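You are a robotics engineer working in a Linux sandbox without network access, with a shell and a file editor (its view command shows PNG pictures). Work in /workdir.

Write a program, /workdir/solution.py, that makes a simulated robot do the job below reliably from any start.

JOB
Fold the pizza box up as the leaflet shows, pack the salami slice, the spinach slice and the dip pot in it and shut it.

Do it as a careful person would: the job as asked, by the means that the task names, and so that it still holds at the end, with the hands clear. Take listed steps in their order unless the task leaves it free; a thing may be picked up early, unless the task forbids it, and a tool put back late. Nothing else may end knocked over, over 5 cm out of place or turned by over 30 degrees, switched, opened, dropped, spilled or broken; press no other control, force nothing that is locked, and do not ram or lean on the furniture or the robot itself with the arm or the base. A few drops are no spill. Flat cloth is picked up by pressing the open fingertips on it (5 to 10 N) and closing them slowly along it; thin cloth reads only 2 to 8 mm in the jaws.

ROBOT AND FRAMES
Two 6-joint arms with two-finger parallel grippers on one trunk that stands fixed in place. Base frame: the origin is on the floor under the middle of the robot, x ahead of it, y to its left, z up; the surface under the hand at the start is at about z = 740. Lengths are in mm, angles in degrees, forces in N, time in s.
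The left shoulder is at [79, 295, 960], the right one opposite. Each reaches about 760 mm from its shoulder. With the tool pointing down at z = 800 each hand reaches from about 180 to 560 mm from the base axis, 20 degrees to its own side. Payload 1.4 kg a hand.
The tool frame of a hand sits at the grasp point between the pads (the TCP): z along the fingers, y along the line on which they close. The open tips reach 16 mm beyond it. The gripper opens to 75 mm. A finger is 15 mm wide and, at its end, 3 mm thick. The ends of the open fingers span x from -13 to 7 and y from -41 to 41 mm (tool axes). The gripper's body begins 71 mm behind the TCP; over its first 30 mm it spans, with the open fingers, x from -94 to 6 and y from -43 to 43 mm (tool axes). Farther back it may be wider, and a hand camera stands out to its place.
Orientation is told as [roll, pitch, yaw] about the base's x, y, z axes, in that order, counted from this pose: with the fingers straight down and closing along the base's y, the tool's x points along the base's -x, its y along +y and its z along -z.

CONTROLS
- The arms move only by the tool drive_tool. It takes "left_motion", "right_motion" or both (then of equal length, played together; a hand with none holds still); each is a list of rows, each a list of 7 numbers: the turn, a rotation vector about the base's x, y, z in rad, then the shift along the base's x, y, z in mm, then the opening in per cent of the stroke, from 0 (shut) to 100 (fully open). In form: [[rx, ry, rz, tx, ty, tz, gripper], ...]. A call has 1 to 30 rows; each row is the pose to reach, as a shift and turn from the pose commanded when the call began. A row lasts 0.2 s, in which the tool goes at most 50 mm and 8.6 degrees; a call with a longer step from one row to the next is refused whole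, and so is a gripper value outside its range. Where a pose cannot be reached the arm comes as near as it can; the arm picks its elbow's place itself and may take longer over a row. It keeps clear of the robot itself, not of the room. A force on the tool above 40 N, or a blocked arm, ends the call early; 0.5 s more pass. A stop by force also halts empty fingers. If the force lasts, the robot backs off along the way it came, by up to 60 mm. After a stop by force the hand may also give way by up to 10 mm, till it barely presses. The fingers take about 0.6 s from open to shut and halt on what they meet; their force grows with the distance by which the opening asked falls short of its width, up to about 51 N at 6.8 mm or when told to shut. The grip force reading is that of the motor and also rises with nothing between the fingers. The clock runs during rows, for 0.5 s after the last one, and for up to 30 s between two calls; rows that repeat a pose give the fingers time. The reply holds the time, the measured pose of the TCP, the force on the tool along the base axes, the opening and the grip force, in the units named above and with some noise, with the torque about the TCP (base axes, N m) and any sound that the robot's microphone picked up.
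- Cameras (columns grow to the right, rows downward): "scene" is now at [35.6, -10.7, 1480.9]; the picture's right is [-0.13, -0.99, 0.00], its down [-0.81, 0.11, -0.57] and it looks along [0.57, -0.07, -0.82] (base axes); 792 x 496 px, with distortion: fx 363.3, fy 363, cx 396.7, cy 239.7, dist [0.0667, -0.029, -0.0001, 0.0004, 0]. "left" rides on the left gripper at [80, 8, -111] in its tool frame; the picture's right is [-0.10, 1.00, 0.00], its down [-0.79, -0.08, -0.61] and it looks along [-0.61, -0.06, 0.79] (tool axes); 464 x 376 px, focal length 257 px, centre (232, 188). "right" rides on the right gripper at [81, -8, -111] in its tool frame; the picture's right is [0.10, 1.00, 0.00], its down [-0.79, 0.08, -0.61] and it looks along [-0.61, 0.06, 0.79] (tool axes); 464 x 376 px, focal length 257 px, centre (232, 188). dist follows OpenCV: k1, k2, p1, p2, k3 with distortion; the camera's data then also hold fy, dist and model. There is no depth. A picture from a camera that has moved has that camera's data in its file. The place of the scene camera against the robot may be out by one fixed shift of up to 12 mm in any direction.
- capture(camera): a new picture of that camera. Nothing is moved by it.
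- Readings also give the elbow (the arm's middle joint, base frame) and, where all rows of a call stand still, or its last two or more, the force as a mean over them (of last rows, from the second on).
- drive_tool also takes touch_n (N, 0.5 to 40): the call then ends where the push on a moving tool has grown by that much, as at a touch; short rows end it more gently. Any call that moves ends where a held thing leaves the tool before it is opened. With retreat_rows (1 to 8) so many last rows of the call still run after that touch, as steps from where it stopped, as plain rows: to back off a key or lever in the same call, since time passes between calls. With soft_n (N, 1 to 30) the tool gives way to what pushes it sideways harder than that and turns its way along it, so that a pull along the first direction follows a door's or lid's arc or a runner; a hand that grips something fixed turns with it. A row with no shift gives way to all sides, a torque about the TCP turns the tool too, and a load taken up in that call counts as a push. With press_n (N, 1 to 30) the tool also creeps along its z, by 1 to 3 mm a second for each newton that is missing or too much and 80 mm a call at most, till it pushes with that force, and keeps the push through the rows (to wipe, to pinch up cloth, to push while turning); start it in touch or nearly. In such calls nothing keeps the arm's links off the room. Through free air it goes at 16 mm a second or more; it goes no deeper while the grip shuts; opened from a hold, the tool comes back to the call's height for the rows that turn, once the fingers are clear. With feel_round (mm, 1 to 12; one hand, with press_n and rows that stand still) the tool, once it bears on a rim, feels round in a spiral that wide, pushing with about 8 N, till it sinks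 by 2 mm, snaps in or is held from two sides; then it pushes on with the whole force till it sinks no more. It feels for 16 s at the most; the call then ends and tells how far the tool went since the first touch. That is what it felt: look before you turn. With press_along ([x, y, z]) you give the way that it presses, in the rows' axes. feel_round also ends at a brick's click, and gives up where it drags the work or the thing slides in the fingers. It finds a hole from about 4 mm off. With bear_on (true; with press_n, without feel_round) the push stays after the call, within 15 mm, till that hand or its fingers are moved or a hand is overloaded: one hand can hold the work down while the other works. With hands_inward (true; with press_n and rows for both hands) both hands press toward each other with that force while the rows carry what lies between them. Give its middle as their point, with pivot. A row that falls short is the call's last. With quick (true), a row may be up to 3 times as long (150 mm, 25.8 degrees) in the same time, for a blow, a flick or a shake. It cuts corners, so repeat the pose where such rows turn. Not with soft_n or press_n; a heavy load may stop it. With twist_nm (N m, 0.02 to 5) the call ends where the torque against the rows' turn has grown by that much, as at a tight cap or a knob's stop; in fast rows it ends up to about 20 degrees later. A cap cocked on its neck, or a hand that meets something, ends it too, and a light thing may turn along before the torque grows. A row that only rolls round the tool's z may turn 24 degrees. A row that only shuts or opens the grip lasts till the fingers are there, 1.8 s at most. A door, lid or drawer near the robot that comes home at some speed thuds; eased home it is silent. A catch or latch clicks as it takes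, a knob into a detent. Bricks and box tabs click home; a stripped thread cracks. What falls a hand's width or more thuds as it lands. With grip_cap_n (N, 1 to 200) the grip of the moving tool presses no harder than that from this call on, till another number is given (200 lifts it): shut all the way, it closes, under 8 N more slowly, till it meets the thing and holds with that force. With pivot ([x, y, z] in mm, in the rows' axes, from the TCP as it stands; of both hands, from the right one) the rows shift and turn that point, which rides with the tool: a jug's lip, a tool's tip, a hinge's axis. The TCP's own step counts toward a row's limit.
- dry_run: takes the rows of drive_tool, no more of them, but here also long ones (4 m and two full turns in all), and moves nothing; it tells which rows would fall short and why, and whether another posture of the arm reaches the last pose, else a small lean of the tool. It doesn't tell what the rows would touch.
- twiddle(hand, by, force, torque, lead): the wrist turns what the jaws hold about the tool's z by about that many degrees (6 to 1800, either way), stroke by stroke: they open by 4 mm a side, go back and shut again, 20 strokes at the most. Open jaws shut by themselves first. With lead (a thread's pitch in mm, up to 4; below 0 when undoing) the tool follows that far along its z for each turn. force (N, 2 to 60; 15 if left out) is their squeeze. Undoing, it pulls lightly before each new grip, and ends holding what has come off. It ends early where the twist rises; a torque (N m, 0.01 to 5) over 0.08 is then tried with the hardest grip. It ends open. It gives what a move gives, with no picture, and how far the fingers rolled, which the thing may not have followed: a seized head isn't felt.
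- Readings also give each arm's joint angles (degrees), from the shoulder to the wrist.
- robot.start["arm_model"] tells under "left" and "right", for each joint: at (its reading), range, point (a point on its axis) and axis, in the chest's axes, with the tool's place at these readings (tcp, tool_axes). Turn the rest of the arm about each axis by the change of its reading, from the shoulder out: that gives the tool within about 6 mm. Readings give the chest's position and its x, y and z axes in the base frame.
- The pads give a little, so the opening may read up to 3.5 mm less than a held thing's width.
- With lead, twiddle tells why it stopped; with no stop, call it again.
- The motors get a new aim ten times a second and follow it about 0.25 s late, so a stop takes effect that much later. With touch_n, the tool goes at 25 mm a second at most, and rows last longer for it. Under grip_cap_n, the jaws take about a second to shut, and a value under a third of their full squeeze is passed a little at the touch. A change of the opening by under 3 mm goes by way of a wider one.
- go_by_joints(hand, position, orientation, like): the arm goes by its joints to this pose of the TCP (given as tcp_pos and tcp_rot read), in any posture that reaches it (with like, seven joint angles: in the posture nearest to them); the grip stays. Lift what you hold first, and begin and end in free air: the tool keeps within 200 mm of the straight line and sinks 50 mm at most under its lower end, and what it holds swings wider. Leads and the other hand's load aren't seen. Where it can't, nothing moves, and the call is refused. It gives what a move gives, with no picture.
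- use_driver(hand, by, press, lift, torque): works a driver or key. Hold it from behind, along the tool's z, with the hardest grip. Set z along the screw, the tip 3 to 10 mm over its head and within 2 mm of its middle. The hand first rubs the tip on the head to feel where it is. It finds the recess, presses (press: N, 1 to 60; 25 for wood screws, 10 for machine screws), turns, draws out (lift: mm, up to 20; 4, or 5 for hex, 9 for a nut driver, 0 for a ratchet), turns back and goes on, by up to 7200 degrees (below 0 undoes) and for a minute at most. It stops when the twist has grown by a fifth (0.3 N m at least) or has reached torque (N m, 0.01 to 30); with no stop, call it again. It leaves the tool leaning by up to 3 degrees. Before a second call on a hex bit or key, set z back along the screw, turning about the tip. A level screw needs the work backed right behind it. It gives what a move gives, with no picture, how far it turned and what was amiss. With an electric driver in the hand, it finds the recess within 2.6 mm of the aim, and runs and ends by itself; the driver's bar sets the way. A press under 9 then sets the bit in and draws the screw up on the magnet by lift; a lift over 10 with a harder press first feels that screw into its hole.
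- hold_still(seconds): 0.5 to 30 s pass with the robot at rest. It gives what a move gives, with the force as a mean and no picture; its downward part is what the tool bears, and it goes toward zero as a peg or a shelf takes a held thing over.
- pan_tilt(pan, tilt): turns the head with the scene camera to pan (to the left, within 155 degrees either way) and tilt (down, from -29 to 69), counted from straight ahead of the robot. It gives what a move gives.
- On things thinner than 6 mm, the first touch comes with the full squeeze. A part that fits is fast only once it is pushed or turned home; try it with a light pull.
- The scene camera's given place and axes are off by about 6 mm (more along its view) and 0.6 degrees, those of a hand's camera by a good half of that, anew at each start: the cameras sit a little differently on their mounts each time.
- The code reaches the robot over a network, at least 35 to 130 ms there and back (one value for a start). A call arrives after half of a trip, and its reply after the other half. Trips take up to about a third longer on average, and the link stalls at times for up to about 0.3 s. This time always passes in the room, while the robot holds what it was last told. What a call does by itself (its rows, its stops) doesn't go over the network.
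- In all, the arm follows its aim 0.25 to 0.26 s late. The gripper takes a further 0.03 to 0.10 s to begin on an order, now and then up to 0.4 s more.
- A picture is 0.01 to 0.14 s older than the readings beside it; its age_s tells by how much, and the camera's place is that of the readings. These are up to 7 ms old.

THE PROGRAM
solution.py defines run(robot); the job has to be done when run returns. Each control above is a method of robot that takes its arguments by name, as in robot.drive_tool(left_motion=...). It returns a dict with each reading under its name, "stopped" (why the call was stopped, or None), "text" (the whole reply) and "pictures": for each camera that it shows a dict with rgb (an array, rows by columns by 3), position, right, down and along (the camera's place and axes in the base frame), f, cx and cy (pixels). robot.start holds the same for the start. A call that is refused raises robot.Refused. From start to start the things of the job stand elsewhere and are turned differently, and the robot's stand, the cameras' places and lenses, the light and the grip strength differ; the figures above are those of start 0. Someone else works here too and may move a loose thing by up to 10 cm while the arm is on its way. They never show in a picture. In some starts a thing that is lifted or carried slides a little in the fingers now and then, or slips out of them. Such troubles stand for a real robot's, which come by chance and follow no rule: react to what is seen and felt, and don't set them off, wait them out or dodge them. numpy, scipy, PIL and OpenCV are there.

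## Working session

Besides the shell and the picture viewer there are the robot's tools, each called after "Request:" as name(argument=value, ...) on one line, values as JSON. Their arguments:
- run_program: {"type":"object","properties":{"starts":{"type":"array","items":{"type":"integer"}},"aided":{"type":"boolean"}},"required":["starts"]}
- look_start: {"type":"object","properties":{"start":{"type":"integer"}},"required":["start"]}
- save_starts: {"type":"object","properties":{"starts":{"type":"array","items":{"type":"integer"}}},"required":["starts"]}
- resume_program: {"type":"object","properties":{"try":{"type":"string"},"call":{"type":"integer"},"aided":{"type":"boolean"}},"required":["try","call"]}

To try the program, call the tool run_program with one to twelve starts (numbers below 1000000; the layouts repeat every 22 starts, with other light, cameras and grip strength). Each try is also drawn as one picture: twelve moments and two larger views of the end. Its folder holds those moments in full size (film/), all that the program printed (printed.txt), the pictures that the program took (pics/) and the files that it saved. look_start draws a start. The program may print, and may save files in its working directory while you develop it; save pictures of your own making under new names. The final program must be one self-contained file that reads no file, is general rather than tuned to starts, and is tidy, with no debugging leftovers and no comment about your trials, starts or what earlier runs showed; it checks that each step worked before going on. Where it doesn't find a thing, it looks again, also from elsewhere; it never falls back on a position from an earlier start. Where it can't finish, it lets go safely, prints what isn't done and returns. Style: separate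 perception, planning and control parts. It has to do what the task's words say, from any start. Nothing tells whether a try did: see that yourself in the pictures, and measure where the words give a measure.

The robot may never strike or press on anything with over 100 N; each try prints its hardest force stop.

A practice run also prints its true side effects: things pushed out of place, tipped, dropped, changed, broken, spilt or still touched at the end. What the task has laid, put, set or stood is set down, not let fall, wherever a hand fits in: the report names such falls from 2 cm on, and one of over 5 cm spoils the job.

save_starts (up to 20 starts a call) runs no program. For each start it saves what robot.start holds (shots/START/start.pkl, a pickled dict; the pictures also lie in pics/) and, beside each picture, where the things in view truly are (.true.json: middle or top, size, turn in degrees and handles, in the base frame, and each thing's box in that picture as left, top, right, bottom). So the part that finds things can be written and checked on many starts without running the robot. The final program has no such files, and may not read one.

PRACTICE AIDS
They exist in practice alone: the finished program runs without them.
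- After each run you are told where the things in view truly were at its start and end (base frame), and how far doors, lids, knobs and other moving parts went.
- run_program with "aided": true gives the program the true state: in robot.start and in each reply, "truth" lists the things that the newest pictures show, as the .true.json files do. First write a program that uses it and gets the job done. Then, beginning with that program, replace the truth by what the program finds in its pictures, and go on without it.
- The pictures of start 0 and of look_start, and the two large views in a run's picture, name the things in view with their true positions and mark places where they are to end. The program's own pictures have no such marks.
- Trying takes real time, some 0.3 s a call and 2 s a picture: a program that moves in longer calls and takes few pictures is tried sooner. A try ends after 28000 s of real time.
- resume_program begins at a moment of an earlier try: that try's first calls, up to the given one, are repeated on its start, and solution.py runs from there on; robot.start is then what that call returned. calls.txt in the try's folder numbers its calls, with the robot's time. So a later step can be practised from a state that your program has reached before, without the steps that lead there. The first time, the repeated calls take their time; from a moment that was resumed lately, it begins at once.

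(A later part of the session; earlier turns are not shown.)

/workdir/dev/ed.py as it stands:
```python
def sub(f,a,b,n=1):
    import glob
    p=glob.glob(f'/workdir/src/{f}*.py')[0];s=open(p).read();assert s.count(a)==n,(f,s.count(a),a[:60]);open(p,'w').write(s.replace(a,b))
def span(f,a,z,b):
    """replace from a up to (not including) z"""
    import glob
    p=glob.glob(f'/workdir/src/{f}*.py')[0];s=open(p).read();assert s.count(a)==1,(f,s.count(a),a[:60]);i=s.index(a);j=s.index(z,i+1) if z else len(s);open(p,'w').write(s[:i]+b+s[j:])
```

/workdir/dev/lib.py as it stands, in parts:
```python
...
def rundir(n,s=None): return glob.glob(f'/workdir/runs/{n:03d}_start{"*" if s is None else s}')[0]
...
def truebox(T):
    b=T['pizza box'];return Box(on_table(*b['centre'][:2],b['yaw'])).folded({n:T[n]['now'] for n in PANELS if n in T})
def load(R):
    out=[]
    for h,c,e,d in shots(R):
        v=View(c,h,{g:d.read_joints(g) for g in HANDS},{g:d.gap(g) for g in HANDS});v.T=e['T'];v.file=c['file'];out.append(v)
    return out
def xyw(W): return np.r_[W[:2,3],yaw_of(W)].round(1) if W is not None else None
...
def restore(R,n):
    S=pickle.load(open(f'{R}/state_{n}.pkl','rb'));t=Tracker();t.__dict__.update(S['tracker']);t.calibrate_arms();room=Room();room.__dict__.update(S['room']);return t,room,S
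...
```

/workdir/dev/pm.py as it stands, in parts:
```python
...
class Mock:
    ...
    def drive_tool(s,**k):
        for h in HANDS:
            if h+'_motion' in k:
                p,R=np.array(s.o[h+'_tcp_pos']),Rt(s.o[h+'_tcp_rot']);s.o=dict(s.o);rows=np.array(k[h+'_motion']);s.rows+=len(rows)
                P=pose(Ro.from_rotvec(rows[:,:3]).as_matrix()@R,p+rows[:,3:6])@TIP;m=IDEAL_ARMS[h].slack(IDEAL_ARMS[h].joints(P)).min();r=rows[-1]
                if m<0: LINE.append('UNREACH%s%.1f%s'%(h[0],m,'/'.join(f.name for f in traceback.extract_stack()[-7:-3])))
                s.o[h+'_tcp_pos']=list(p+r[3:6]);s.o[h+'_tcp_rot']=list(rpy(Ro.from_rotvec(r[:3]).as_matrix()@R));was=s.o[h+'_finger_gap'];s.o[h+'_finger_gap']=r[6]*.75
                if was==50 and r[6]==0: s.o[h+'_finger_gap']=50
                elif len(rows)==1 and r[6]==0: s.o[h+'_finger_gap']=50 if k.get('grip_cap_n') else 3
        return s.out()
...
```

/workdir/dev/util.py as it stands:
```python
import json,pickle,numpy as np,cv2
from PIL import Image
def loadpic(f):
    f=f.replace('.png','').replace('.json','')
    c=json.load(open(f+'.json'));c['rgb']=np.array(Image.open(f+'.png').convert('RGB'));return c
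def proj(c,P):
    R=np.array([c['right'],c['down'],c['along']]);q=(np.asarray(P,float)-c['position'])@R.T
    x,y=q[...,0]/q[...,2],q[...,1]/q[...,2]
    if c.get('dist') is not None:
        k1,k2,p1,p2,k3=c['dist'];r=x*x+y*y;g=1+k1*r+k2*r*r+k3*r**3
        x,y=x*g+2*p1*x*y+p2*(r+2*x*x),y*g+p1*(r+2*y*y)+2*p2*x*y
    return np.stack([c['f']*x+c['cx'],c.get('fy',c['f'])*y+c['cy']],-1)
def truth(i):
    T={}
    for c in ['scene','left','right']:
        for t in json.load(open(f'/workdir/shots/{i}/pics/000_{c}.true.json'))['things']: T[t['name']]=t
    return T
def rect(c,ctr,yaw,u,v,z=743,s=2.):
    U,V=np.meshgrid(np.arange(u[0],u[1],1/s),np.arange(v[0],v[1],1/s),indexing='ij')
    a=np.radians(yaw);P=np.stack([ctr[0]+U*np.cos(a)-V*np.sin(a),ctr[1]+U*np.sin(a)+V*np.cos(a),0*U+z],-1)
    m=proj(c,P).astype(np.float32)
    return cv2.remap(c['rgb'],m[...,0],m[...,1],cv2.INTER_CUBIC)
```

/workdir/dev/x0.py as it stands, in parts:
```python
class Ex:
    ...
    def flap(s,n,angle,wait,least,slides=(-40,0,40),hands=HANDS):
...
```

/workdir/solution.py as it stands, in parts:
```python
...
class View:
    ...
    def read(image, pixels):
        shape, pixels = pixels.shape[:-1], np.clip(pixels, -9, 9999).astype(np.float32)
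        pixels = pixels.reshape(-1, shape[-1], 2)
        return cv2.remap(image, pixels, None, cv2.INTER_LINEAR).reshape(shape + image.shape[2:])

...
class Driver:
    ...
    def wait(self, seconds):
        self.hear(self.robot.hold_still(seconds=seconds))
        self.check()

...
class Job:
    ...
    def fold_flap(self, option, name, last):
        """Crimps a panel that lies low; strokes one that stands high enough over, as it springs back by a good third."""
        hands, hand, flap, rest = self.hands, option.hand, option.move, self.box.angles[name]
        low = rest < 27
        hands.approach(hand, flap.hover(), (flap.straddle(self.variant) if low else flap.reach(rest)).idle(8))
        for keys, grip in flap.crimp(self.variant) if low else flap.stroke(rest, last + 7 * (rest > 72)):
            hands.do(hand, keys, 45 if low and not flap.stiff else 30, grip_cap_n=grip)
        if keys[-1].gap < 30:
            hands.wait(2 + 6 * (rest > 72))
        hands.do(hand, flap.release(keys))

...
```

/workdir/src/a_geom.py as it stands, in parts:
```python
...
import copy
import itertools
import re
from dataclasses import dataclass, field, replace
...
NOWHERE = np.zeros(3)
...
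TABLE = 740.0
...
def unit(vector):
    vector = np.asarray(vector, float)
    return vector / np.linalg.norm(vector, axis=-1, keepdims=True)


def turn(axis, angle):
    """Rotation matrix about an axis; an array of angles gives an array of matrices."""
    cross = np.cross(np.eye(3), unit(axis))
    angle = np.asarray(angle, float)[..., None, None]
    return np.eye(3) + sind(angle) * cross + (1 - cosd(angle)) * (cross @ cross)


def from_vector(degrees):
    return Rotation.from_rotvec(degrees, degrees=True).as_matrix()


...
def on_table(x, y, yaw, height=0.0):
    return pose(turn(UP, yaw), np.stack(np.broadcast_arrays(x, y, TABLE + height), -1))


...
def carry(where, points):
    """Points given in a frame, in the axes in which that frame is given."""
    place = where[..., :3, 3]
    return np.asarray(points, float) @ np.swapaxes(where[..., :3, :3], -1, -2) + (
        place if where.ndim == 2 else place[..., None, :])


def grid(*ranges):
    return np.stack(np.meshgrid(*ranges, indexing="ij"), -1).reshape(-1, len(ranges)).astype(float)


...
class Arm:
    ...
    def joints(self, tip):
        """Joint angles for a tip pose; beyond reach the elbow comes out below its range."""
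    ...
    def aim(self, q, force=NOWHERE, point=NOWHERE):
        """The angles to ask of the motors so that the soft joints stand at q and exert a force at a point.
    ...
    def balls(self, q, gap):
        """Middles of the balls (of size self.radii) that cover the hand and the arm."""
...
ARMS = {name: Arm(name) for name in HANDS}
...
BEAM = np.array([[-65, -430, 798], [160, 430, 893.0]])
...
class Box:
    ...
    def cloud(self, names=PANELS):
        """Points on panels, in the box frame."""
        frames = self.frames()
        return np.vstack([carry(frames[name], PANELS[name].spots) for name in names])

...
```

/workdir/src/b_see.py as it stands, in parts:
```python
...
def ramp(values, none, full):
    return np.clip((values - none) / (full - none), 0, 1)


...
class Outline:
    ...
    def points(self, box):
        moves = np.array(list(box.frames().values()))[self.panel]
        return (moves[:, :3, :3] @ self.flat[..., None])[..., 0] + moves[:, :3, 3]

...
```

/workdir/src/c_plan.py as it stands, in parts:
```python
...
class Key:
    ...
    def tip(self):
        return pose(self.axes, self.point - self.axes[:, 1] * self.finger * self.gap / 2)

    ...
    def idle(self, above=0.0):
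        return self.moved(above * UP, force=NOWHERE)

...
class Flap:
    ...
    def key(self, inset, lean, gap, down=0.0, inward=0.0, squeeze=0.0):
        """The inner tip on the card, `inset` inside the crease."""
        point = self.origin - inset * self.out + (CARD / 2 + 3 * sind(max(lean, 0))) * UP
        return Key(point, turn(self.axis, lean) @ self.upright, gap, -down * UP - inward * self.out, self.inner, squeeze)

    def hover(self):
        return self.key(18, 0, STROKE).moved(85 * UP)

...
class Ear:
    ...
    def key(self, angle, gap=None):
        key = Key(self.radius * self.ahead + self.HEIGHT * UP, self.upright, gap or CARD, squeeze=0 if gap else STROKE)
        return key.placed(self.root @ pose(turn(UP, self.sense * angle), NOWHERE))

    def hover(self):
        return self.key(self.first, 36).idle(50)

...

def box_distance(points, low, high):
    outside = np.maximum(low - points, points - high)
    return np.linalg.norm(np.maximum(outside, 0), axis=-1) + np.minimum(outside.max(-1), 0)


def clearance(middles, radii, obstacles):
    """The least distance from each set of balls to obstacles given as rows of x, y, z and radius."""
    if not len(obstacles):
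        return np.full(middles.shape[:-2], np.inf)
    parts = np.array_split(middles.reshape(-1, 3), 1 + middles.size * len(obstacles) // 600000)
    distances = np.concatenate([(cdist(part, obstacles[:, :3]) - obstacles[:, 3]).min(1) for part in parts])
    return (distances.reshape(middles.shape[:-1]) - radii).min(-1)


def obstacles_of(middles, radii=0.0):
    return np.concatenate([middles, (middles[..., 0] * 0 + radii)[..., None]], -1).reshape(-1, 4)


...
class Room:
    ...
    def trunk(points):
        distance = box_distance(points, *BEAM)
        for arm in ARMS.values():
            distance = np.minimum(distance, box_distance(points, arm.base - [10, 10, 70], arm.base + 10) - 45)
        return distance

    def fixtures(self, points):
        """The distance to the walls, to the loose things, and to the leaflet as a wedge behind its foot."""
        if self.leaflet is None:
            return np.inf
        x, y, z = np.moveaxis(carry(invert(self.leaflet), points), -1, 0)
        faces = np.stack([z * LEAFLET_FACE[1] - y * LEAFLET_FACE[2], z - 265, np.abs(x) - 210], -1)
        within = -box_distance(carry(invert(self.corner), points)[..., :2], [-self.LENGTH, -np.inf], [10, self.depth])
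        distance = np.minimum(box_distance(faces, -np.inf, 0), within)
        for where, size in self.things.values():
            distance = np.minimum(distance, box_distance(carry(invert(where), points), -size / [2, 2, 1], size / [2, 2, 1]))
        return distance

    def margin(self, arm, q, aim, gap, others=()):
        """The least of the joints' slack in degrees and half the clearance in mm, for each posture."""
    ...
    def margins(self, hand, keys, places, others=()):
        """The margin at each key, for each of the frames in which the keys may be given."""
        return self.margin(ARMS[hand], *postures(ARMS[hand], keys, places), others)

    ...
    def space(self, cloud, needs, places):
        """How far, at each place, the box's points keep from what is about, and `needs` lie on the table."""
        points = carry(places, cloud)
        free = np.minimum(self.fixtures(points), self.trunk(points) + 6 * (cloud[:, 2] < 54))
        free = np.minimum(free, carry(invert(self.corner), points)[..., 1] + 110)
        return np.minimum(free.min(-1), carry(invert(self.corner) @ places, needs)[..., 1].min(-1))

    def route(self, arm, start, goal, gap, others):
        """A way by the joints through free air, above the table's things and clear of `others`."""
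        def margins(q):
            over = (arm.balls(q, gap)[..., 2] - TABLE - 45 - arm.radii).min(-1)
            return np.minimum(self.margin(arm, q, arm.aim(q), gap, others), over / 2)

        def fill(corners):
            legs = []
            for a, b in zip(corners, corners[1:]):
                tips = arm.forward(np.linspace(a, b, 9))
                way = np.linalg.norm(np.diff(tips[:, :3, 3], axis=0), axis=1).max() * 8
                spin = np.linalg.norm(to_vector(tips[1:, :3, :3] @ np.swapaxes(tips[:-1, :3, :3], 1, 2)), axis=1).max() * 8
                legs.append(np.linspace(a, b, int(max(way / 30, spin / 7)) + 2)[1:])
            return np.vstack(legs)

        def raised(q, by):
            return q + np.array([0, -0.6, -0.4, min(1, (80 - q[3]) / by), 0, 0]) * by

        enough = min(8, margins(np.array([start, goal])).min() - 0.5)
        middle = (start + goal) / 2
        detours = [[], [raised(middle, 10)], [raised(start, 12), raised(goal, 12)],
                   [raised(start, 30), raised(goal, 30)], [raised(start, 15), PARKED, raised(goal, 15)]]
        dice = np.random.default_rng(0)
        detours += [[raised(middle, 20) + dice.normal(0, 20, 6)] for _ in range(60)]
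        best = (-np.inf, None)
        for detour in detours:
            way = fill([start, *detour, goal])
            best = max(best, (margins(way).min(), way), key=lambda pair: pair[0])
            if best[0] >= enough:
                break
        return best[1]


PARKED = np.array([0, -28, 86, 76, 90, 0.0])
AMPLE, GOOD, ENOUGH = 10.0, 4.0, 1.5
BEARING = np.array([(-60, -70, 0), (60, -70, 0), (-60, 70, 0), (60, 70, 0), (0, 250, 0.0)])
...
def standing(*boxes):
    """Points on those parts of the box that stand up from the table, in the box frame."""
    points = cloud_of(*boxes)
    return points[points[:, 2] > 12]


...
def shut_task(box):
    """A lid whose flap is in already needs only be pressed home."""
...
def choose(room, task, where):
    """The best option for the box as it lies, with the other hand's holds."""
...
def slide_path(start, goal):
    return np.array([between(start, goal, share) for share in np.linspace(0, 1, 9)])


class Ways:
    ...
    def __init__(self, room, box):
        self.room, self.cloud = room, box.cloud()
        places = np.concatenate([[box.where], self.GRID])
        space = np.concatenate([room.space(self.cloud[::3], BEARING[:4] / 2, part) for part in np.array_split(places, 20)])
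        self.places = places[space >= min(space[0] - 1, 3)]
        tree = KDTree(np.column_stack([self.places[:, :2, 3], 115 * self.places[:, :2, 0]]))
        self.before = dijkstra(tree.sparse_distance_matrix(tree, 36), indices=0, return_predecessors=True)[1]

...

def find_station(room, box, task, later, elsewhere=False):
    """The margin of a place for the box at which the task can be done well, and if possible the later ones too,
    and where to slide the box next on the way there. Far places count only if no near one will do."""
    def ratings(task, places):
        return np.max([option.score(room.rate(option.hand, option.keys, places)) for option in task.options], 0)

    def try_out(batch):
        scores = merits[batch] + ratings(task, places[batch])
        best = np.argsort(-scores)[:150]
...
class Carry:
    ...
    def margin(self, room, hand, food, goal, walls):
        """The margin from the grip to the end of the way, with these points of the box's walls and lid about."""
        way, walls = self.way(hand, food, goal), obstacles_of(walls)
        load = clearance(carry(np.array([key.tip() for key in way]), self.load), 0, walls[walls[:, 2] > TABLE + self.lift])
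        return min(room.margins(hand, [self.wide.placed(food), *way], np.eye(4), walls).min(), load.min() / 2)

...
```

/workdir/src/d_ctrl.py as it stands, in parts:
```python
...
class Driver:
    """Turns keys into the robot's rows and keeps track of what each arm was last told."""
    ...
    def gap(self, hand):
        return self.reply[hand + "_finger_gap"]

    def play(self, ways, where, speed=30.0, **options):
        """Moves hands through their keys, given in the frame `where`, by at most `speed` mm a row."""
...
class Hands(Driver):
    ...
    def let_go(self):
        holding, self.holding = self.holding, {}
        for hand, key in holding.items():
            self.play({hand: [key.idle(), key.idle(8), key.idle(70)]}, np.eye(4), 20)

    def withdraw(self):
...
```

```bash
cd /workdir/dev; cat > /tmp/e.py <<'EOF'
from ed import *
span('a','def turn(axis, angle):','def from_vector','''@functools.lru_cache
def turn_terms(*axis):
    cross = np.cross(np.eye(3), unit(axis))
    return np.eye(3) + cross @ cross, cross, -cross @ cross


def turn(axis, angle):
    """Rotation matrix about an axis; an array of angles gives an array of matrices."""
    fixed, by_sine, by_cosine = turn_terms(*axis)
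    angle = np.radians(angle)[..., None, None]
    return fixed + np.sin(angle) * by_sine + np.cos(angle) * by_cosine


''')
sub('a','import itertools\n','import functools\nimport itertools\n')
span('c','def box_distance(points, low, high):','def clearance','''def box_distance(points, low, high):
    """The signed distance from points to a block whose sides run along the axes."""
    outside = [np.maximum(a - points[..., k], points[..., k] - b) for k, (a, b) in enumerate(zip(low, high))]
    return np.sqrt(sum(np.maximum(each, 0) ** 2 for each in outside)) + np.minimum(functools.reduce(np.maximum, outside), 0)


''')
sub('c','box_distance(faces, -np.inf, 0)','box_distance(faces, NOWHERE - np.inf, NOWHERE)')
span('c','        dice = np.random.default_rng(0)\n        detours +=','PARKED = ','''        dice, best = np.random.default_rng(0), (-np.inf, None, None)
        detours += [[raised(middle, 20) + dice.normal(0, 20, 6)] for _ in range(40)]
        for detour in detours + [None] * 200:
            if detour is None:
                detour = best[2] if len(best[2]) == 3 else best[1][(np.array([0.25, 0.5, 0.75]) * len(best[1])).astype(int)]
                detour = detour + dice.normal(0, 8, (3, 6)) * (dice.random((3, 1)) < 0.6)
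            way = fill([start, *detour, goal])
            best = max(best, (np.minimum(margins(way) - enough, 0).sum(), way, detour), key=lambda each: each[0])
            if best[0] == 0:
                break
        return best[1]


''')
sub('c','''"""A way by the joints through free air, above the table's things and clear of `others`."""''','''"""A way by the joints through free air, above the table's things and clear of `others`.
        Where no plain detour will do, the best one is improved by chance changes."""''')
sub('d','''            self.play({hand: [key.idle(), key.idle(8), key.idle(70)]}, np.eye(4), 20)
''','''            self.play({hand: [key.idle(), key.idle(8), key.idle(70)]}, np.eye(4), 20)
''')
EOF
./py /tmp/e.py; ALL=1 ./lf 91 48 663 690 | cut -c1-150;  cat > /tmp/t.py <<'EOF'
from lib import *
R=rundir(91,51);t,room,S=restore(R,1059);b=t.box
o=choose(room,shut_task(b),b.where)
L=pickle.load(open(R+'/log.pkl','rb'))
for e in L:
    if e['n']==1068: d=Driver.__new__(Driver);d.reply=e['o'];q=d.joints('left');qr=d.joints('right')
A=ARMS['left'];g=A.joints(b.where@o.move.hover.tip());ob=np.vstack([obstacles_of(ARMS['right'].balls(qr,0),A.radii),obstacles_of(carry(b.where,standing(b)),4)])
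t0=time.time();way=room.route(A,q,g,0,ob);print(g,room.margin(A,way,A.aim(way),0,ob).round(),time.time()-t0)
R=rundir(91,48);t,room,S=restore(R,663);print(xyw(room.leaflet));print([l for l in open(R+'/log.txt') if l.startswith('FIX')])
L=pickle.load(open(R+'/log.pkl','rb'))
for e in L:
    if 663<e['n']<683:
        d=Driver.__new__(Driver);d.reply=e['o'];B=ARMS['left'].balls(d.joints('left'),d.gap('left'));c=room.fixtures(B)-A.radii;tb=truebox(e['T'])
        print(e['n'],c.argmin(),c.min().round(),room.fixtures(carry(tb.where,tb.cloud())).min().round(),end=' | ')
EOF
./py /tmp/t.py
```

```text
== 663 fold the left lid wing clock 1832
ST 10.0 390,160,110.0
SL left [91.91900773  0.         31.49707373] 9 390,160,110.0
664 l g24/0 F3,-1,1 @66,11,170
665 l g24/0 F0,1,1 @90,3,104
R 666 l57/78~1 err -3,3,0.7
667 l g24/0 F1,1,1 @92,3,33
668 l g24/0 F-3,1,1 @88,4,31
669 l g2/53 F0,0,0 @89,4,31 pb=209,332,29
670 l g24/0 F-1,-3,-2 @82,19,98 pb=380,170,93 rs=92
671 l g75/0 F0,2,0 @11,-23,145
673 l g75/0 F0,0,0 @-78,58,112
M 674 l114/126~0 l140/148~0 err 2,3,0.7
ST 10.0 350,220,150.0
SL left [-92.303345     0.          31.48924202] 9 350,220,150.0
675 l g24/0 F1,1,0 @-91,0,103
R 676 l51/55~0 err 1,2,0.6
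677 l g24/0 F1,1,1 @-91,0,34
678 l g24/0 F-1,0,0 @-91,1,32
679 l g2/53 F-1,-2,0 @-91,2,31 pb=381,170,93
680 l g24/0 F1,1,-1 @-87,0,95 pb=355,220,148 ls=88
681 l g75/0 F3,3,-2 @4,-23,203
683 l g75/0 F-1,2,0 @66,74,111
M 684 l114/121~0 l127/135~3 err 2,1,0.4
ST 10.0 290,220,180.0
SL left [-92.292017     0.          31.48954333] 9 290,220,180.0
685 l g24/0 F1,1,0 @-90,1,104
R 686 l36/39~0 err 2,1,0.4
687 l g24/0 F4,0,2 @-91,1,35
688 l g24/0 F0,0,1 @-90,1,32
689 l g2/53 F1,1,-1 @-89,1,30 pb=356,220,148
690 l g24/0 F0,1,-1 @-86,-1,96 pb=295,220,179 ls=89
[ -42.91   15.14  152.83    5.88   36.41 -105.77] [12. 12. 13.  2. -1. -2.  0. -1. -2. -5. -2.  1.  7. 11.] 0.016927480697631836
[413.  320.2 -41.4]
['FIX 565,-357,-44.6 413,320,-41.4 573,-95,-116.6 err 3,-0,0.6 0,1,-179.6\n']
664 1 98.0 10.0 | 665 30 44.0 10.0 | 666 30 44.0 10.0 | 667 30 13.0 10.0 | 668 30 14.0 10.0 | 669 30 13.0 11.0 | 670 13 72.0 2.0 | 671 30 34.0 2.0 | 672 30 34.0 2.0 | 673 12 156.0 2.0 | 674 12 156.0 2.0 | 675 0 145.0 2.0 | 676 0 145.0 2.0 | 677 12 95.0 2.0 | 678 12 92.0 2.0 | 679 12 97.0 2.0 | 680 12 60.0 4.0 | 681 14 54.0 4.0 | 682 14 54.0 4.0 | 
```

```bash
cd /workdir/dev; cat > /tmp/e.py <<'EOF'
from ed import *
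sub('c','''            over = (arm.balls(q, gap)[..., 2] - TABLE - 45 - arm.radii).min(-1)
            return np.minimum(self.margin(arm, q, arm.aim(q), gap, others), over / 2)
''','''            over = (arm.balls(q, gap)[..., 2] - TABLE - arm.radii).min(-1)
            return np.column_stack([self.margin(arm, q, arm.aim(q), gap, others), over / 7])
''')
sub('c','enough = min(8, margins(np.array([start, goal])).min() - 0.5)','enough = np.clip(margins(np.array([start, goal])) - 1, 0, 8)')
sub('c','''            best = max(best, (np.minimum(margins(way) - enough, 0).sum(), way, detour), key=lambda each: each[0])
''','''            lack = np.minimum(margins(way) - np.linspace(*enough, len(way) + 1)[1:], 0).sum()
            best = max(best, (lack, way, detour), key=lambda each: each[0])
''')
sub('c','''            if best[0] == 0:
''','''            if best[0] > -1:
''')
EOF
./py /tmp/e.py; sed -i '/^R=rundir(91,48)/,$d' /tmp/t.py; ./py /tmp/t.py; ./lf 91 48 1230 | cut -c1-120; cat > /tmp/t2.py <<'EOF'
from lib import *
R=rundir(91,48);n=sorted(int(f.split('_')[-1][:-4]) for f in glob.glob(R+'/state_*'))[-1];t,room,S=restore(R,n);b=t.box;print(xyw(b.where),{k:round(v) for k,v in b.angles.items()})
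C=b.cloud()
for yaw in range(90,200,10):
    P=on_table(*grid(range(250,500,10),range(60,300,10),[yaw]).T);s=room.space(C,BEARING[:4]/2,P);print(yaw,s.max().round(),xyw(P[s.argmax()]),(s>3).sum(),end=' | ')
EOF
./py /tmp/t2.py
```

```text
[ -42.91   15.14  152.83    5.88   36.41 -105.77] [11. 11. 11. 11. 11. 11. 11. 11. 11. 11. 11. 11. 11. 11. 12. 13. 13. 13. 14. 14. 15. 15. 15. 15. 16. 16. 16. 16. 16. 16. 16. 13. 11.] 0.054741621017456055
== 1230 raise the lid clock 3197
ST 10.4 410,160,120.0
SL left [91.88766708 40.         31.49749513] 9 410,160,120.0
R 1232 l98/131~0 err 1,2,0.8
1235 l g2/53 F0,2,0 @91,45,31 pb=338,29,19
1236 l g24/0 F0,2,-1 @85,54,98 pb=379,134,86 rs=92
M 1242 l8/137~0 r6/150~0 l131/161~0 r135/162~1 err 2,2,0.3
ST 10.4 410,160,130.0
SL left [91.88180347 40.         31.49757034] 9 410,160,130.0
R 1245 l81/127~4 err 4,2,-0.4
1249 l g2/53 F1,0,0 @92,42,31 pb=379,137,86/2 rs=91
1250 l g24/0 F0,0,0 @79,56,100 pb=367,122,82 rs=92
M 1255 l4/96~0 r14/138~0 l120/132~0 r155/174~2 err 1,3,1.0
ST 10.4 410,160,120.0
SL left [91.8783717  40.         31.49761382] 9 410,160,120.0
R 1258 l74/129~4 err 3,3,0.5
1263 l g2/53 F1,2,0 @91,43,31 pb=367,125,82/1 rs=91 iw=102
1264 l g24/0 F-1,-2,-1 @83,44,98 pb=366,137,85 rs=92 rlw=97
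M 1269 l4/144~0 r9/152~0 l136/154~0 r147/172~1 err 0,3,0.3
ST 10.4 410,160,120.0
SL left [91.87074971 40.         31.49770899] 9 410,160,120.0
R 1272 l91/126~6 err 3,3,-0.4
1275 l g2/53 F0,0,-1 @91,44,31 pb=365,141,84/1 rs=91
1276 l g24/0 F-1,0,-2 @85,43,99 pb=363,135,84 rs=92
M 1281 l4/97~0 r9/176~0 l131/155~0 r154/171~2 err 1,3,0.9
ST 10.4 410,160,120.0
SL left [91.86720538 40.         31.49775259] 9 410,160,120.0
R 1284 l75/129~4 err 4,3,0.5
1288 l g2/53 F0,-2,0 @92,44,31 pb=363,138,84/1 rs=90
1289 l g24/0 F0,-1,-2 @87,41,99 pb=360,134,84 rs=91
M 1294 l5/105~0 r10/176~0 l138/155~0 r152/171~0 err 1,3,0.7
ST 10.4 410,160,120.0
SL left [91.85890046 40.         31.4978531 ] 9 410,160,120.0
R 1297 l101/130~5 err 4,2,0.2
1302 l g2/53 F0,1,0 @92,42,32 pb=361,137,84/1 rs=90
1303 l g24/0 F0,1,-1 @86,39,100 pb=360,134,84 rs=91
M 1308 l4/106~0 r13/177~0 l132/154~0 r160/173~1 err 0,3,0.5
ST 10.4 410,160,120.0
SL left [91.85409226 40.         31.49791024] 9 410,160,120.0
R 1311 l95/128~5 err 3,3,0.0
1315 l g2/53 F0,3,0 @93,42,32 pb=360,137,84/1 rs=90
1316 l g24/0 F-1,3,-1 @85,41,100 pb=360,137,84 rs=91
M 1321 l9/116~0 r9/71~0 l138/156~0 r159/171~0 err 0,3,1.1
ST 10.4 410,160,120.0
SL left [91.85011785 40.         31.49795689] 9 410,160,120.0
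R 1324 l75/126~5 err 3,3,0.7
1327 l g2/53 F0,1,0 @92,45,31 pb=360,140,84/1 wt=77
1328 l g24/0 F0,0,-1 @85,39,98 pb=358,135,84
M 1333 l4/146~0 r11/153~0 l134/152~0 r149/172~0 err 1,3,0.6
TROUBLE there is no place for the box at which the hands can do it
PRINT Not done: raise the lid, and what comes after it (there is no place for the box at which the hands can do it).
[355.  135.9  84.6] {'floor': 0, 'front wall': 89, 'wall top': 79, 'inner wall': 100, 'back wall': 1, 'lid': 0, 'lid flap': 46, 'right side': 89, 'right front ear': 90, 'right back ear': 87, 'right lid wing': 98, 'right tab': 0, 'left side': 88, 'left front ear': 90, 'left back ear': 86, 'left lid wing': 89, 'left tab': 0}
90 19.0 [270. 230.  90.] 108 | 100 13.0 [420. 120. 100.] 55 | 110 4.0 [360. 190. 110.] 14 | 120 5.0 [450. 120. 120.] 3 | 130 9.0 [370. 200. 130.] 28 | 140 16.0 [430. 150. 140.] 57 | 150 8.0 [400. 170. 150.] 14 | 160 7.0 [410. 150. 160.] 15 | 170 11.0 [370. 170. 170.] 28 | 180 25.0 [310. 200. 180.] 62 | 190 18.0 [ 280.  230. -170.] 53 | 
```

```bash
cd /workdir/dev; cat > /tmp/t2.py <<'EOF'
from lib import *
P=[]
for R in sorted(glob.glob('/workdir/runs/091_*')+glob.glob('/workdir/runs/089_*')):
  try: L=pickle.load(open(R+'/log.pkl','rb'))
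  except: continue
  last=None;best=(999,)
  for e in L:
    tb=truebox(e['T']);v=tuple(xyw(tb.where).round())
    if v==last: continue
    last=v;C=carry(tb.where,tb.cloud());d=np.hypot(C[:,0],C[:,1]);i=d.argmin()
    if R.endswith('091_start48') and e['n']>1234 and e['n']<1300: print(e['n'],C[i].round(),end=' ')
    if d[i]<best[0]: best=(d[i].round(),e['n'],C[i].round())
  if best[0]<130: print('\n',R[-11:],*best)
EOF
./py /tmp/t2.py; ls ../runs/091_start48/film | head -20
```

```text
 089_start50 116.0 176 [ 53. 104. 742.]

 089_start57 106.0 86 [ 59.  88. 742.]
1235 [225.  74. 791.] 1236 [ 45.  72. 742.] 1249 [ 45.  75. 742.] 1250 [ 37.  81. 744.] 1263 [ 37.  84. 744.] 1264 [ 31.  81. 741.] 1275 [ 36.  88. 743.] 1276 [ 34.  82. 744.] 1288 [ 34.  85. 744.] 1289 [ 31.  81. 744.] 
 091_start48 83.0 492 [ 66.  50. 742.]

 091_start54 83.0 974 [ 54.  63. 774.]

 091_start66 78.0 1132 [ 75.  24. 767.]

 091_start72 126.0 68 [ 52. 115. 742.]

 091_start79 106.0 73 [ 58.  88. 742.]
00_0s.png
01_83s.png
02_168s.png
03_291s.png
04_458s.png
05_720s.png
06_1159s.png
07_1464s.png
08_1811s.png
09_2235s.png
10_2900s.png
11_3507s.png
```

View /workdir/runs/091_start48/film.png

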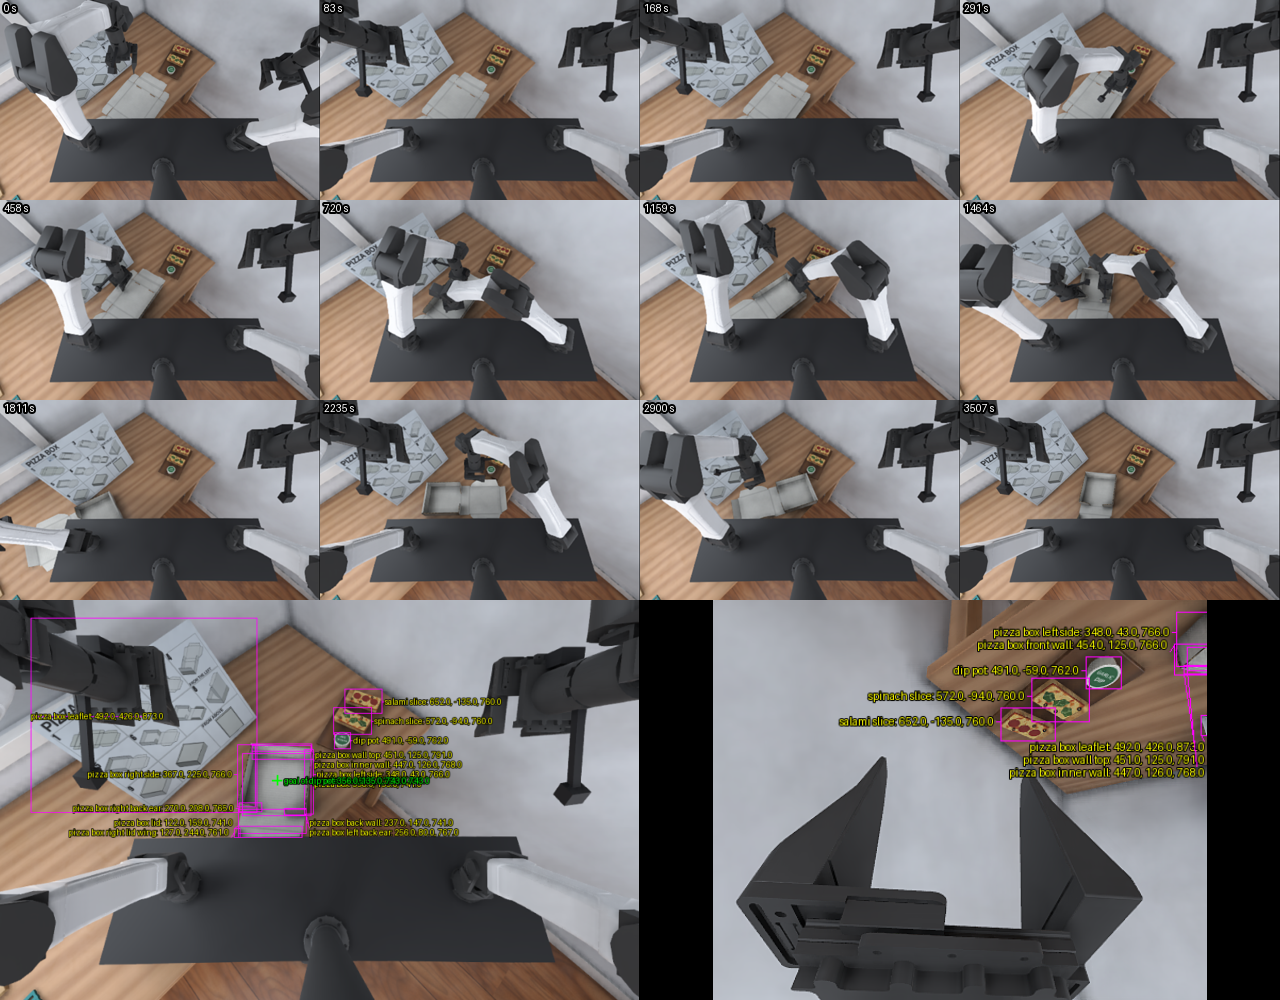

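```bash
cd /workdir/dev; ./lf 91 54 968 975 | grep -E "SL|pb="; ./lf 91 66 1125 1133 | grep -E "SL|pb="; ./lf 91 48 484 493 | grep -E "SL|pb="; cat > /tmp/e.py <<'EOF'
from ed import *
sub('c','''        distance = box_distance(points, *BEAM)
''','''        distance = np.minimum(box_distance(points, *BEAM), np.hypot(points[..., 0] + 10, points[..., 1]) - 90)
''')
span('c','        self.places = places[space >= min','def find_station','''        free = space >= min(space[0] - 1, 3)
        self.places = places[free]
        tree = KDTree(np.column_stack([self.places[:, :2, 3], 115 * self.places[:, :2, 0]]))
        lengths = tree.sparse_distance_matrix(tree, 36).multiply(1 + 3 * ramp(space[free], 20, 3))
        self.before = dijkstra(lengths, indices=0, return_predecessors=True)[1]

    def first_leg(self, index):
        """The farthest place on the way to a place that one straight slide reaches, or None."""
        while index > 0:
            space = self.room.space(self.cloud, BEARING[:4] / 2, slide_path(self.places[0], self.places[index]))
            if space.min() > min(space[0], space[-1], 10) - 4 or self.before[index] == 0:
                return self.places[index]
            index = self.before[index]
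        return None


''')
EOF
./py /tmp/e.py; (timeout 570 ./py pm.py 4 10 7 > /tmp/f0 2>&1 & timeout 570 ./py pm.py 0 12 18 > /tmp/f1 2>&1; wait); cat /tmp/f0 /tmp/f1
```

```text
973 l g2/56 F0,0,0 @-92,-39,31 pb=359,228,103
974 l g24/0 F1,1,-1 @-95,-26,97 pb=308,312,146 ls=90
SL left [-92.17366488   0.          31.49243531] 9 410,140,110.0
1131 l g2/51 F0,-1,2 @-93,2,31 pb=385,-29,14
1132 l g24/0 F0,1,-2 @-94,0,95 pb=413,147,108
492 r g2/53 F1,-1,0 @-67,106,32 pb=385,149,85 ls=88 lbe=67
493 l g0/38 F1,1,12 @50,0,2 r g2/53 F6,0,1 @-77,73,32 pb=386,149,85 wt=78 ls=89 lbe=146
4 |ls: l9 l10 |rs: l17 l18 |iw: l7 |lfe: r14 |rfe: l13 |fw: ST9[270,100,40] SLl9p r8 |lbe: ST8[410,140,70] SLl9p r4 |rbe: l17 |lf: ST10[210,320,30] SLl9p l11 l10 |llw: ST7[410,140,100] SLl9p ST7[410,160,130] SLl9p ST7[350,200,160] SLl9p r8 r10 |rlw: ST11[410,160,120] SLl9p ST11[410,140,100] SLl9p ST11[410,140,90] SLl9p ST11[330,40,20] SLl9p l9 l7 |l: ST7[410,140,90] SLl9p ST7[390,180,150] SLl9p r6 |dip: l11 |spi: ST8[390,140,80] SLl9p r7 |sal: ST3[410,140,50] SLl9p ST3[370,120,30] SLl9p ST3[370,120,30] r3 |l: l5 ROUTE-4(-4,9)looks/park UNREACHl-198.1<genexpr>/looks/park/travel |l: r12 ROUTE-5(-5,9)<genexpr>/looks UNREACHr-224.5measure/<genexpr>/looks/travel UNREACHr-220.3measure/<genexpr>/looks/travel "The box is folded, packed and shut." calls 370 rows 4834 t 186
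10 |ls: l17 l17 |rs: l8 l8 |iw: ST12[350,160,60] SLl9p l12 |lfe: r14 |rfe: l9 |fw: ST9[310,140,40] SLl9p r9 |lbe: ST12[430,60,30] SLl9p l12 |rbe: l9 |lf: l8 l9 |llw: l8 l12 |rlw: ST12[390,40,20] SLl9p l11 l10 |l: ST9[430,60,20] SLl9p l9 |sal: r8 |dip: r11 |spi: ST15[370,40,20] SLl9p r14 |l: l8 ROUTE-5(-5,9)looks/park |l: r18 ROUTE-5(-5,12)<genexpr>/looks "The box is folded, packed and shut." calls 303 rows 3958 t 119
7 |ls: l14 l14 |rs: l17 l17 |iw: l10 |lfe: r10 |rfe: l13 |fw: r6 |lbe: ST10[430,140,30] SLl9p ST12[430,200,70] SLl9p r12 |rbe: l10 |lf: ST12[570,120,60] SLl9p l12 l12 |llw: l16 l13 |rlw: l18 l18 |l: ST7[310,220,180] SLl9p r7 |sal: ST8[410,200,110] SLl9p l6 |spi: ST9[390,140,40] SLl9p ST9[370,120,30] SLl9p r9 |dip: r16 |l: l5 ROUTE-4(-4,9)looks/park UNREACHl-218.8<genexpr>/looks/park/travel UNREACHl-161.4<genexpr>/looks/park/travel |l: r14 ROUTE-5(-5,9)<genexpr>/looks "The box is folded, packed and shut." calls 317 rows 4308 t 115
0 |ls: l14 l15 |rs: l11 l9 |iw: l18 |lfe: r11 |rfe: l13 |fw: r9 |lbe: ST10[450,100,60] SLl9p r9 |rbe: l18 |lf: ST9[370,0,20] SLl9p l4 l7 |llw: ST19[450,100,100] SLl9p ST19[510,120,140] SLl9p r18 r19 |rlw: ST11[510,120,140] SLl9p r13 r12 |l: r4 |sal: ST9[390,40,150] SLl9p r9 |spi: l4 |dip: NONE RELAY60 l10 |dip: NONE RELAY60 l10 ROUTE-9(-9,10)relay/pick |dip: NONE RELAY60 l10 ROUTE-9(-9,10)relay/pick |dip: NONE RELAY60 l10 ROUTE-9(-9,10)relay/pick |dip: NONE RELAY60 l10 ROUTE-9(-9,10)relay/pick |dip: NONE RELAY60 l10 ROUTE-9(-9,10)relay/pick |dip: NONE RELAY60 l10 ROUTE-9(-9,10)relay/pick |dip: NONE RELAY60 l10 ROUTE-9(-9,10)relay/pick |dip: NONE RELAY60 l10 ROUTE-9(-9,10)relay/pick "Not done: pack the dip pot, and what comes after it (the food is not in the jaws)." UNREACHl-218.3<module>/run/park/travel UNREACHl-216.3<module>/run/park/travel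 calls 317 rows 4143 t 158
12 |ls: l17 l16 |rs: l18 l18 |iw: l17 |lfe: r15 |rfe: l16 |fw: ST8[330,120,30] SLl9p r8 |lbe: ST12[450,40,30] SLl9p l12 |rbe: l8 |lf: l7 l8 |llw: l10 l11 |rlw: l10 l10 |l: l4 |dip: r12 |spi: ST6[370,140,170] SLl9p l6 |sal: NONE RELAY30 ST7[390,120,140] SLl9p l5 |sal: r4 |l: ST8[390,80,20] SLl9p l10 ROUTE-7(-7,12)<genexpr>/looks UNREACHl-204.4measure/<genexpr>/looks/travel |l: r19 ROUTE-6(-6,12)<genexpr>/looks "The box is folded, packed and shut." calls 307 rows 3996 t 96
18 |ls: ST16[370,100,40] SLl9 l17 l14 |rs: l14 l10 |iw: r20 |lfe: r13 |rfe: ST11[250,100,30] SLl9p r11 |fw: ST11[310,80,30] SLl9p r10 |lbe: ST12[430,-20,30] SLl9p l12 |rbe: l8 |lf: ST7[390,-40,20] SLl9p ST7[390,-40,20] SLl9p l5 l5 |llw: l5 ST18[510,60,80] SLl9p l10 |rlw: l12 l12 |l: ST8[450,60,90] SLr9p ST8[430,120,120] SLl9p ST8[390,160,160] SLl9p ST8[350,160,180] SLl9p r8 |dip: ST13[410,100,60] SLl9p l5 |spi: r8 |sal: ST13[410,60,30] SLl9p r13 |l: l7 ROUTE-5(-5,9)looks/park UNREACHl-196.7<genexpr>/looks/park/travel |l: r19 ROUTE-4(-4,8)<genexpr>/looks "The box is folded, packed and shut." calls 360 rows 4672 t 181
```

```bash
cd /workdir/dev; cat > /tmp/e.py <<'EOF'
from ed import *
sub('c','gap, others), over / 7])','gap, others), over / 7, q[:, 1] + q[:, 2] / 2])')
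sub('c','''"""A way by the joints through free air, above the table's things and clear of `others`.
''','''"""A way by the joints through free air: clear of `others`, above the table's things and ahead of the shoulder.
''')
EOF
./py /tmp/e.py; sed -i "s/elif len(rows)==1 and r\[6\]==0:/elif len(rows)==1 and r[6]==0 and was>0:/" pm.py; (timeout 400 ./py pm.py 0 2>&1 | sed 's/.*|sal:/|sal:/' > /tmp/f0 &) ; for k in ls rs llw rlw; do echo "$k: $(for s in 48 51 52 53 54 56 66 68 72 79; do grep -oE "^M .* err [-0-9.,]+ (.* )?$k [0-9-]+\([0-9-]+\)" ../runs/091_start$s/log.txt | grep -oE " $k [0-9-]+\([0-9-]+\)" | sed -E "s/ $k //" | awk -F'[()]' '$2>26 && !d{printf "%s/%s ",$1,$2; if($1>='$( [ ${#k} = 2 ] && echo 79 || echo 83)')d=1}'; echo -n "| "; done)"; done; grep -H "force" ../runs/091_*/log.txt | grep -v PRINT | sed 's/.*start//; s/; the commanded.*//; s/(the readings.*//' | cut -c1-210; sleep 150; cat /tmp/f0
```

```text
ls: 35/36 75/76 83/84 | 38/38 75/75 83/84 | 34/33 75/75 83/84 | 34/34 74/74 84/85 | 37/38 69/70 80/80 | 33/33 75/76 84/85 | 27/28 46/47 76/77 84/85 | 36/36 68/68 80/80 | 33/34 74/75 83/85 | 25/27 34/36 67/68 79/80 | 
rs: 30/29 71/71 81/81 | 60/60 77/78 84/85 | 37/38 76/76 85/85 | 31/30 44/44 61/62 79/79 | 28/29 45/44 77/77 85/85 | 33/32 74/74 74/74 85/85 | 35/34 76/76 85/85 | 27/28 58/58 78/79 85/85 | 37/36 75/76 84/85 | 35/35 73/74 84/84 | 
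llw: 24/27 34/35 90/90 | 28/30 63/62 91/90 | 34/34 86/85 | 26/27 33/34 67/67 92/92 | 30/30 80/80 102/101 | 25/27 34/34 83/83 | 34/34 88/88 | 27/27 34/34 87/86 | 30/30 82/82 101/100 | 29/30 83/83 | 
rlw: 33/33 83/82 | 34/35 72/72 102/101 | | 33/34 44/45 92/92 | 27/27 33/33 35/36 76/77 103/103 | 30/30 80/80 102/102 | 27/28 64/64 89/89 | 28/28 42/42 91/91 | 28/28 40/40 91/91 | 27/27 31/30 37/37 89/88 | 
48/log.txt:870 l g0/0 F0,-1,1 @91,225,8 pb=332,41,19 rlw=0 stopped in row 8 (left hand): the force on the tool passed its limit at 40 N 
52/log.txt:146 l g49/0 F1,-2,-1 @112,-2,22 pb=389,161,40 rs=38 stopped in row 2 (left hand): the force on the tool passed its limit at 40 N 
53/log.txt:154 l g24/1 F1,0,2 @98,-3,20 pb=292,149,19 rs=93 stopped in row 4 (left hand): the force on the tool passed its limit at 40 N 
54/log.txt:1005 l g0/0 F1,0,0 @7,13,9 r g0/43 F1,0,0 @6,331,71 pb=314,237,179 bw=3 lf=61 stopped in row 17 (left hand): the force on the tool passed its limit at 40 N 
56/log.txt:181 l g69/0 F-1,-1,0 @80,2,4 pb=345,152,65 stopped in row 8 (left hand): the force on the tool passed its limit at 40 N 
56/log.txt:1034 l g0/0 F3,0,2 @-1,21,8 r g0/43 F1,1,1 @2,312,110 pb=389,230,-179 bw=5 l=23 lf=54 stopped in row 20 (left hand): the force on the tool passed its limit at 40 N 
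66/log.txt:133 l g45/0 F-2,3,2 @111,0,19 pb=329,197,45 rs=34 stopped in row 2 (left hand): the force on the tool passed its limit at 40 N 
66/log.txt:978 l g0/0 F1,0,0 @94,249,7 pb=389,-23,13 rlw=0 stopped in row 11 (left hand): the force on the tool passed its limit at 40 N 
66/log.txt:1025 l g0/0 F1,-1,1 @101,225,5 pb=395,-21,12 rlw=3 stopped in row 2 (left hand): the force on the tool passed its limit at 40 N 
|sal: ST9[390,40,150] SLl9p r9 |spi: l4 |dip: NONE RELAY60 l10 |dip: r10 |l: ST7[390,40,160] SLl9p r7 ROUTE-5(-5,9)looks/park |l: l11 ROUTE-3(-3,9)<genexpr>/looks "The box is folded, packed and shut." calls 318 rows 4191 t 128
```

```bash
cd /workdir/dev; cat > /tmp/e.py <<'EOF'
from ed import *
sub('e','        low = rest < 27\n','        low, further = rest < 27, (7 if flap.stiff else 2) * (rest > 72)\n')
sub('e','last + 7 * (rest > 72))','last + further)')
sub('e','hands.wait(2 + 6 * (rest > 72))','hands.wait(2 + 0.85 * further)')
EOF
./py /tmp/e.py && ./mk && tail -3 ../solution.py && grep -n "q\[:, 1\] + q" ../src/c_plan.py | cut -c1-80 && ./py -c "import ast;ast.parse(open('/workdir/solution.py').read())"; pgrep -af "pm.py"
```

```text
STATE=None
STOP=None
MAXN=9999
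462:            return np.column_stack([self.margin(arm, q, arm.aim(q), gap, oth
```

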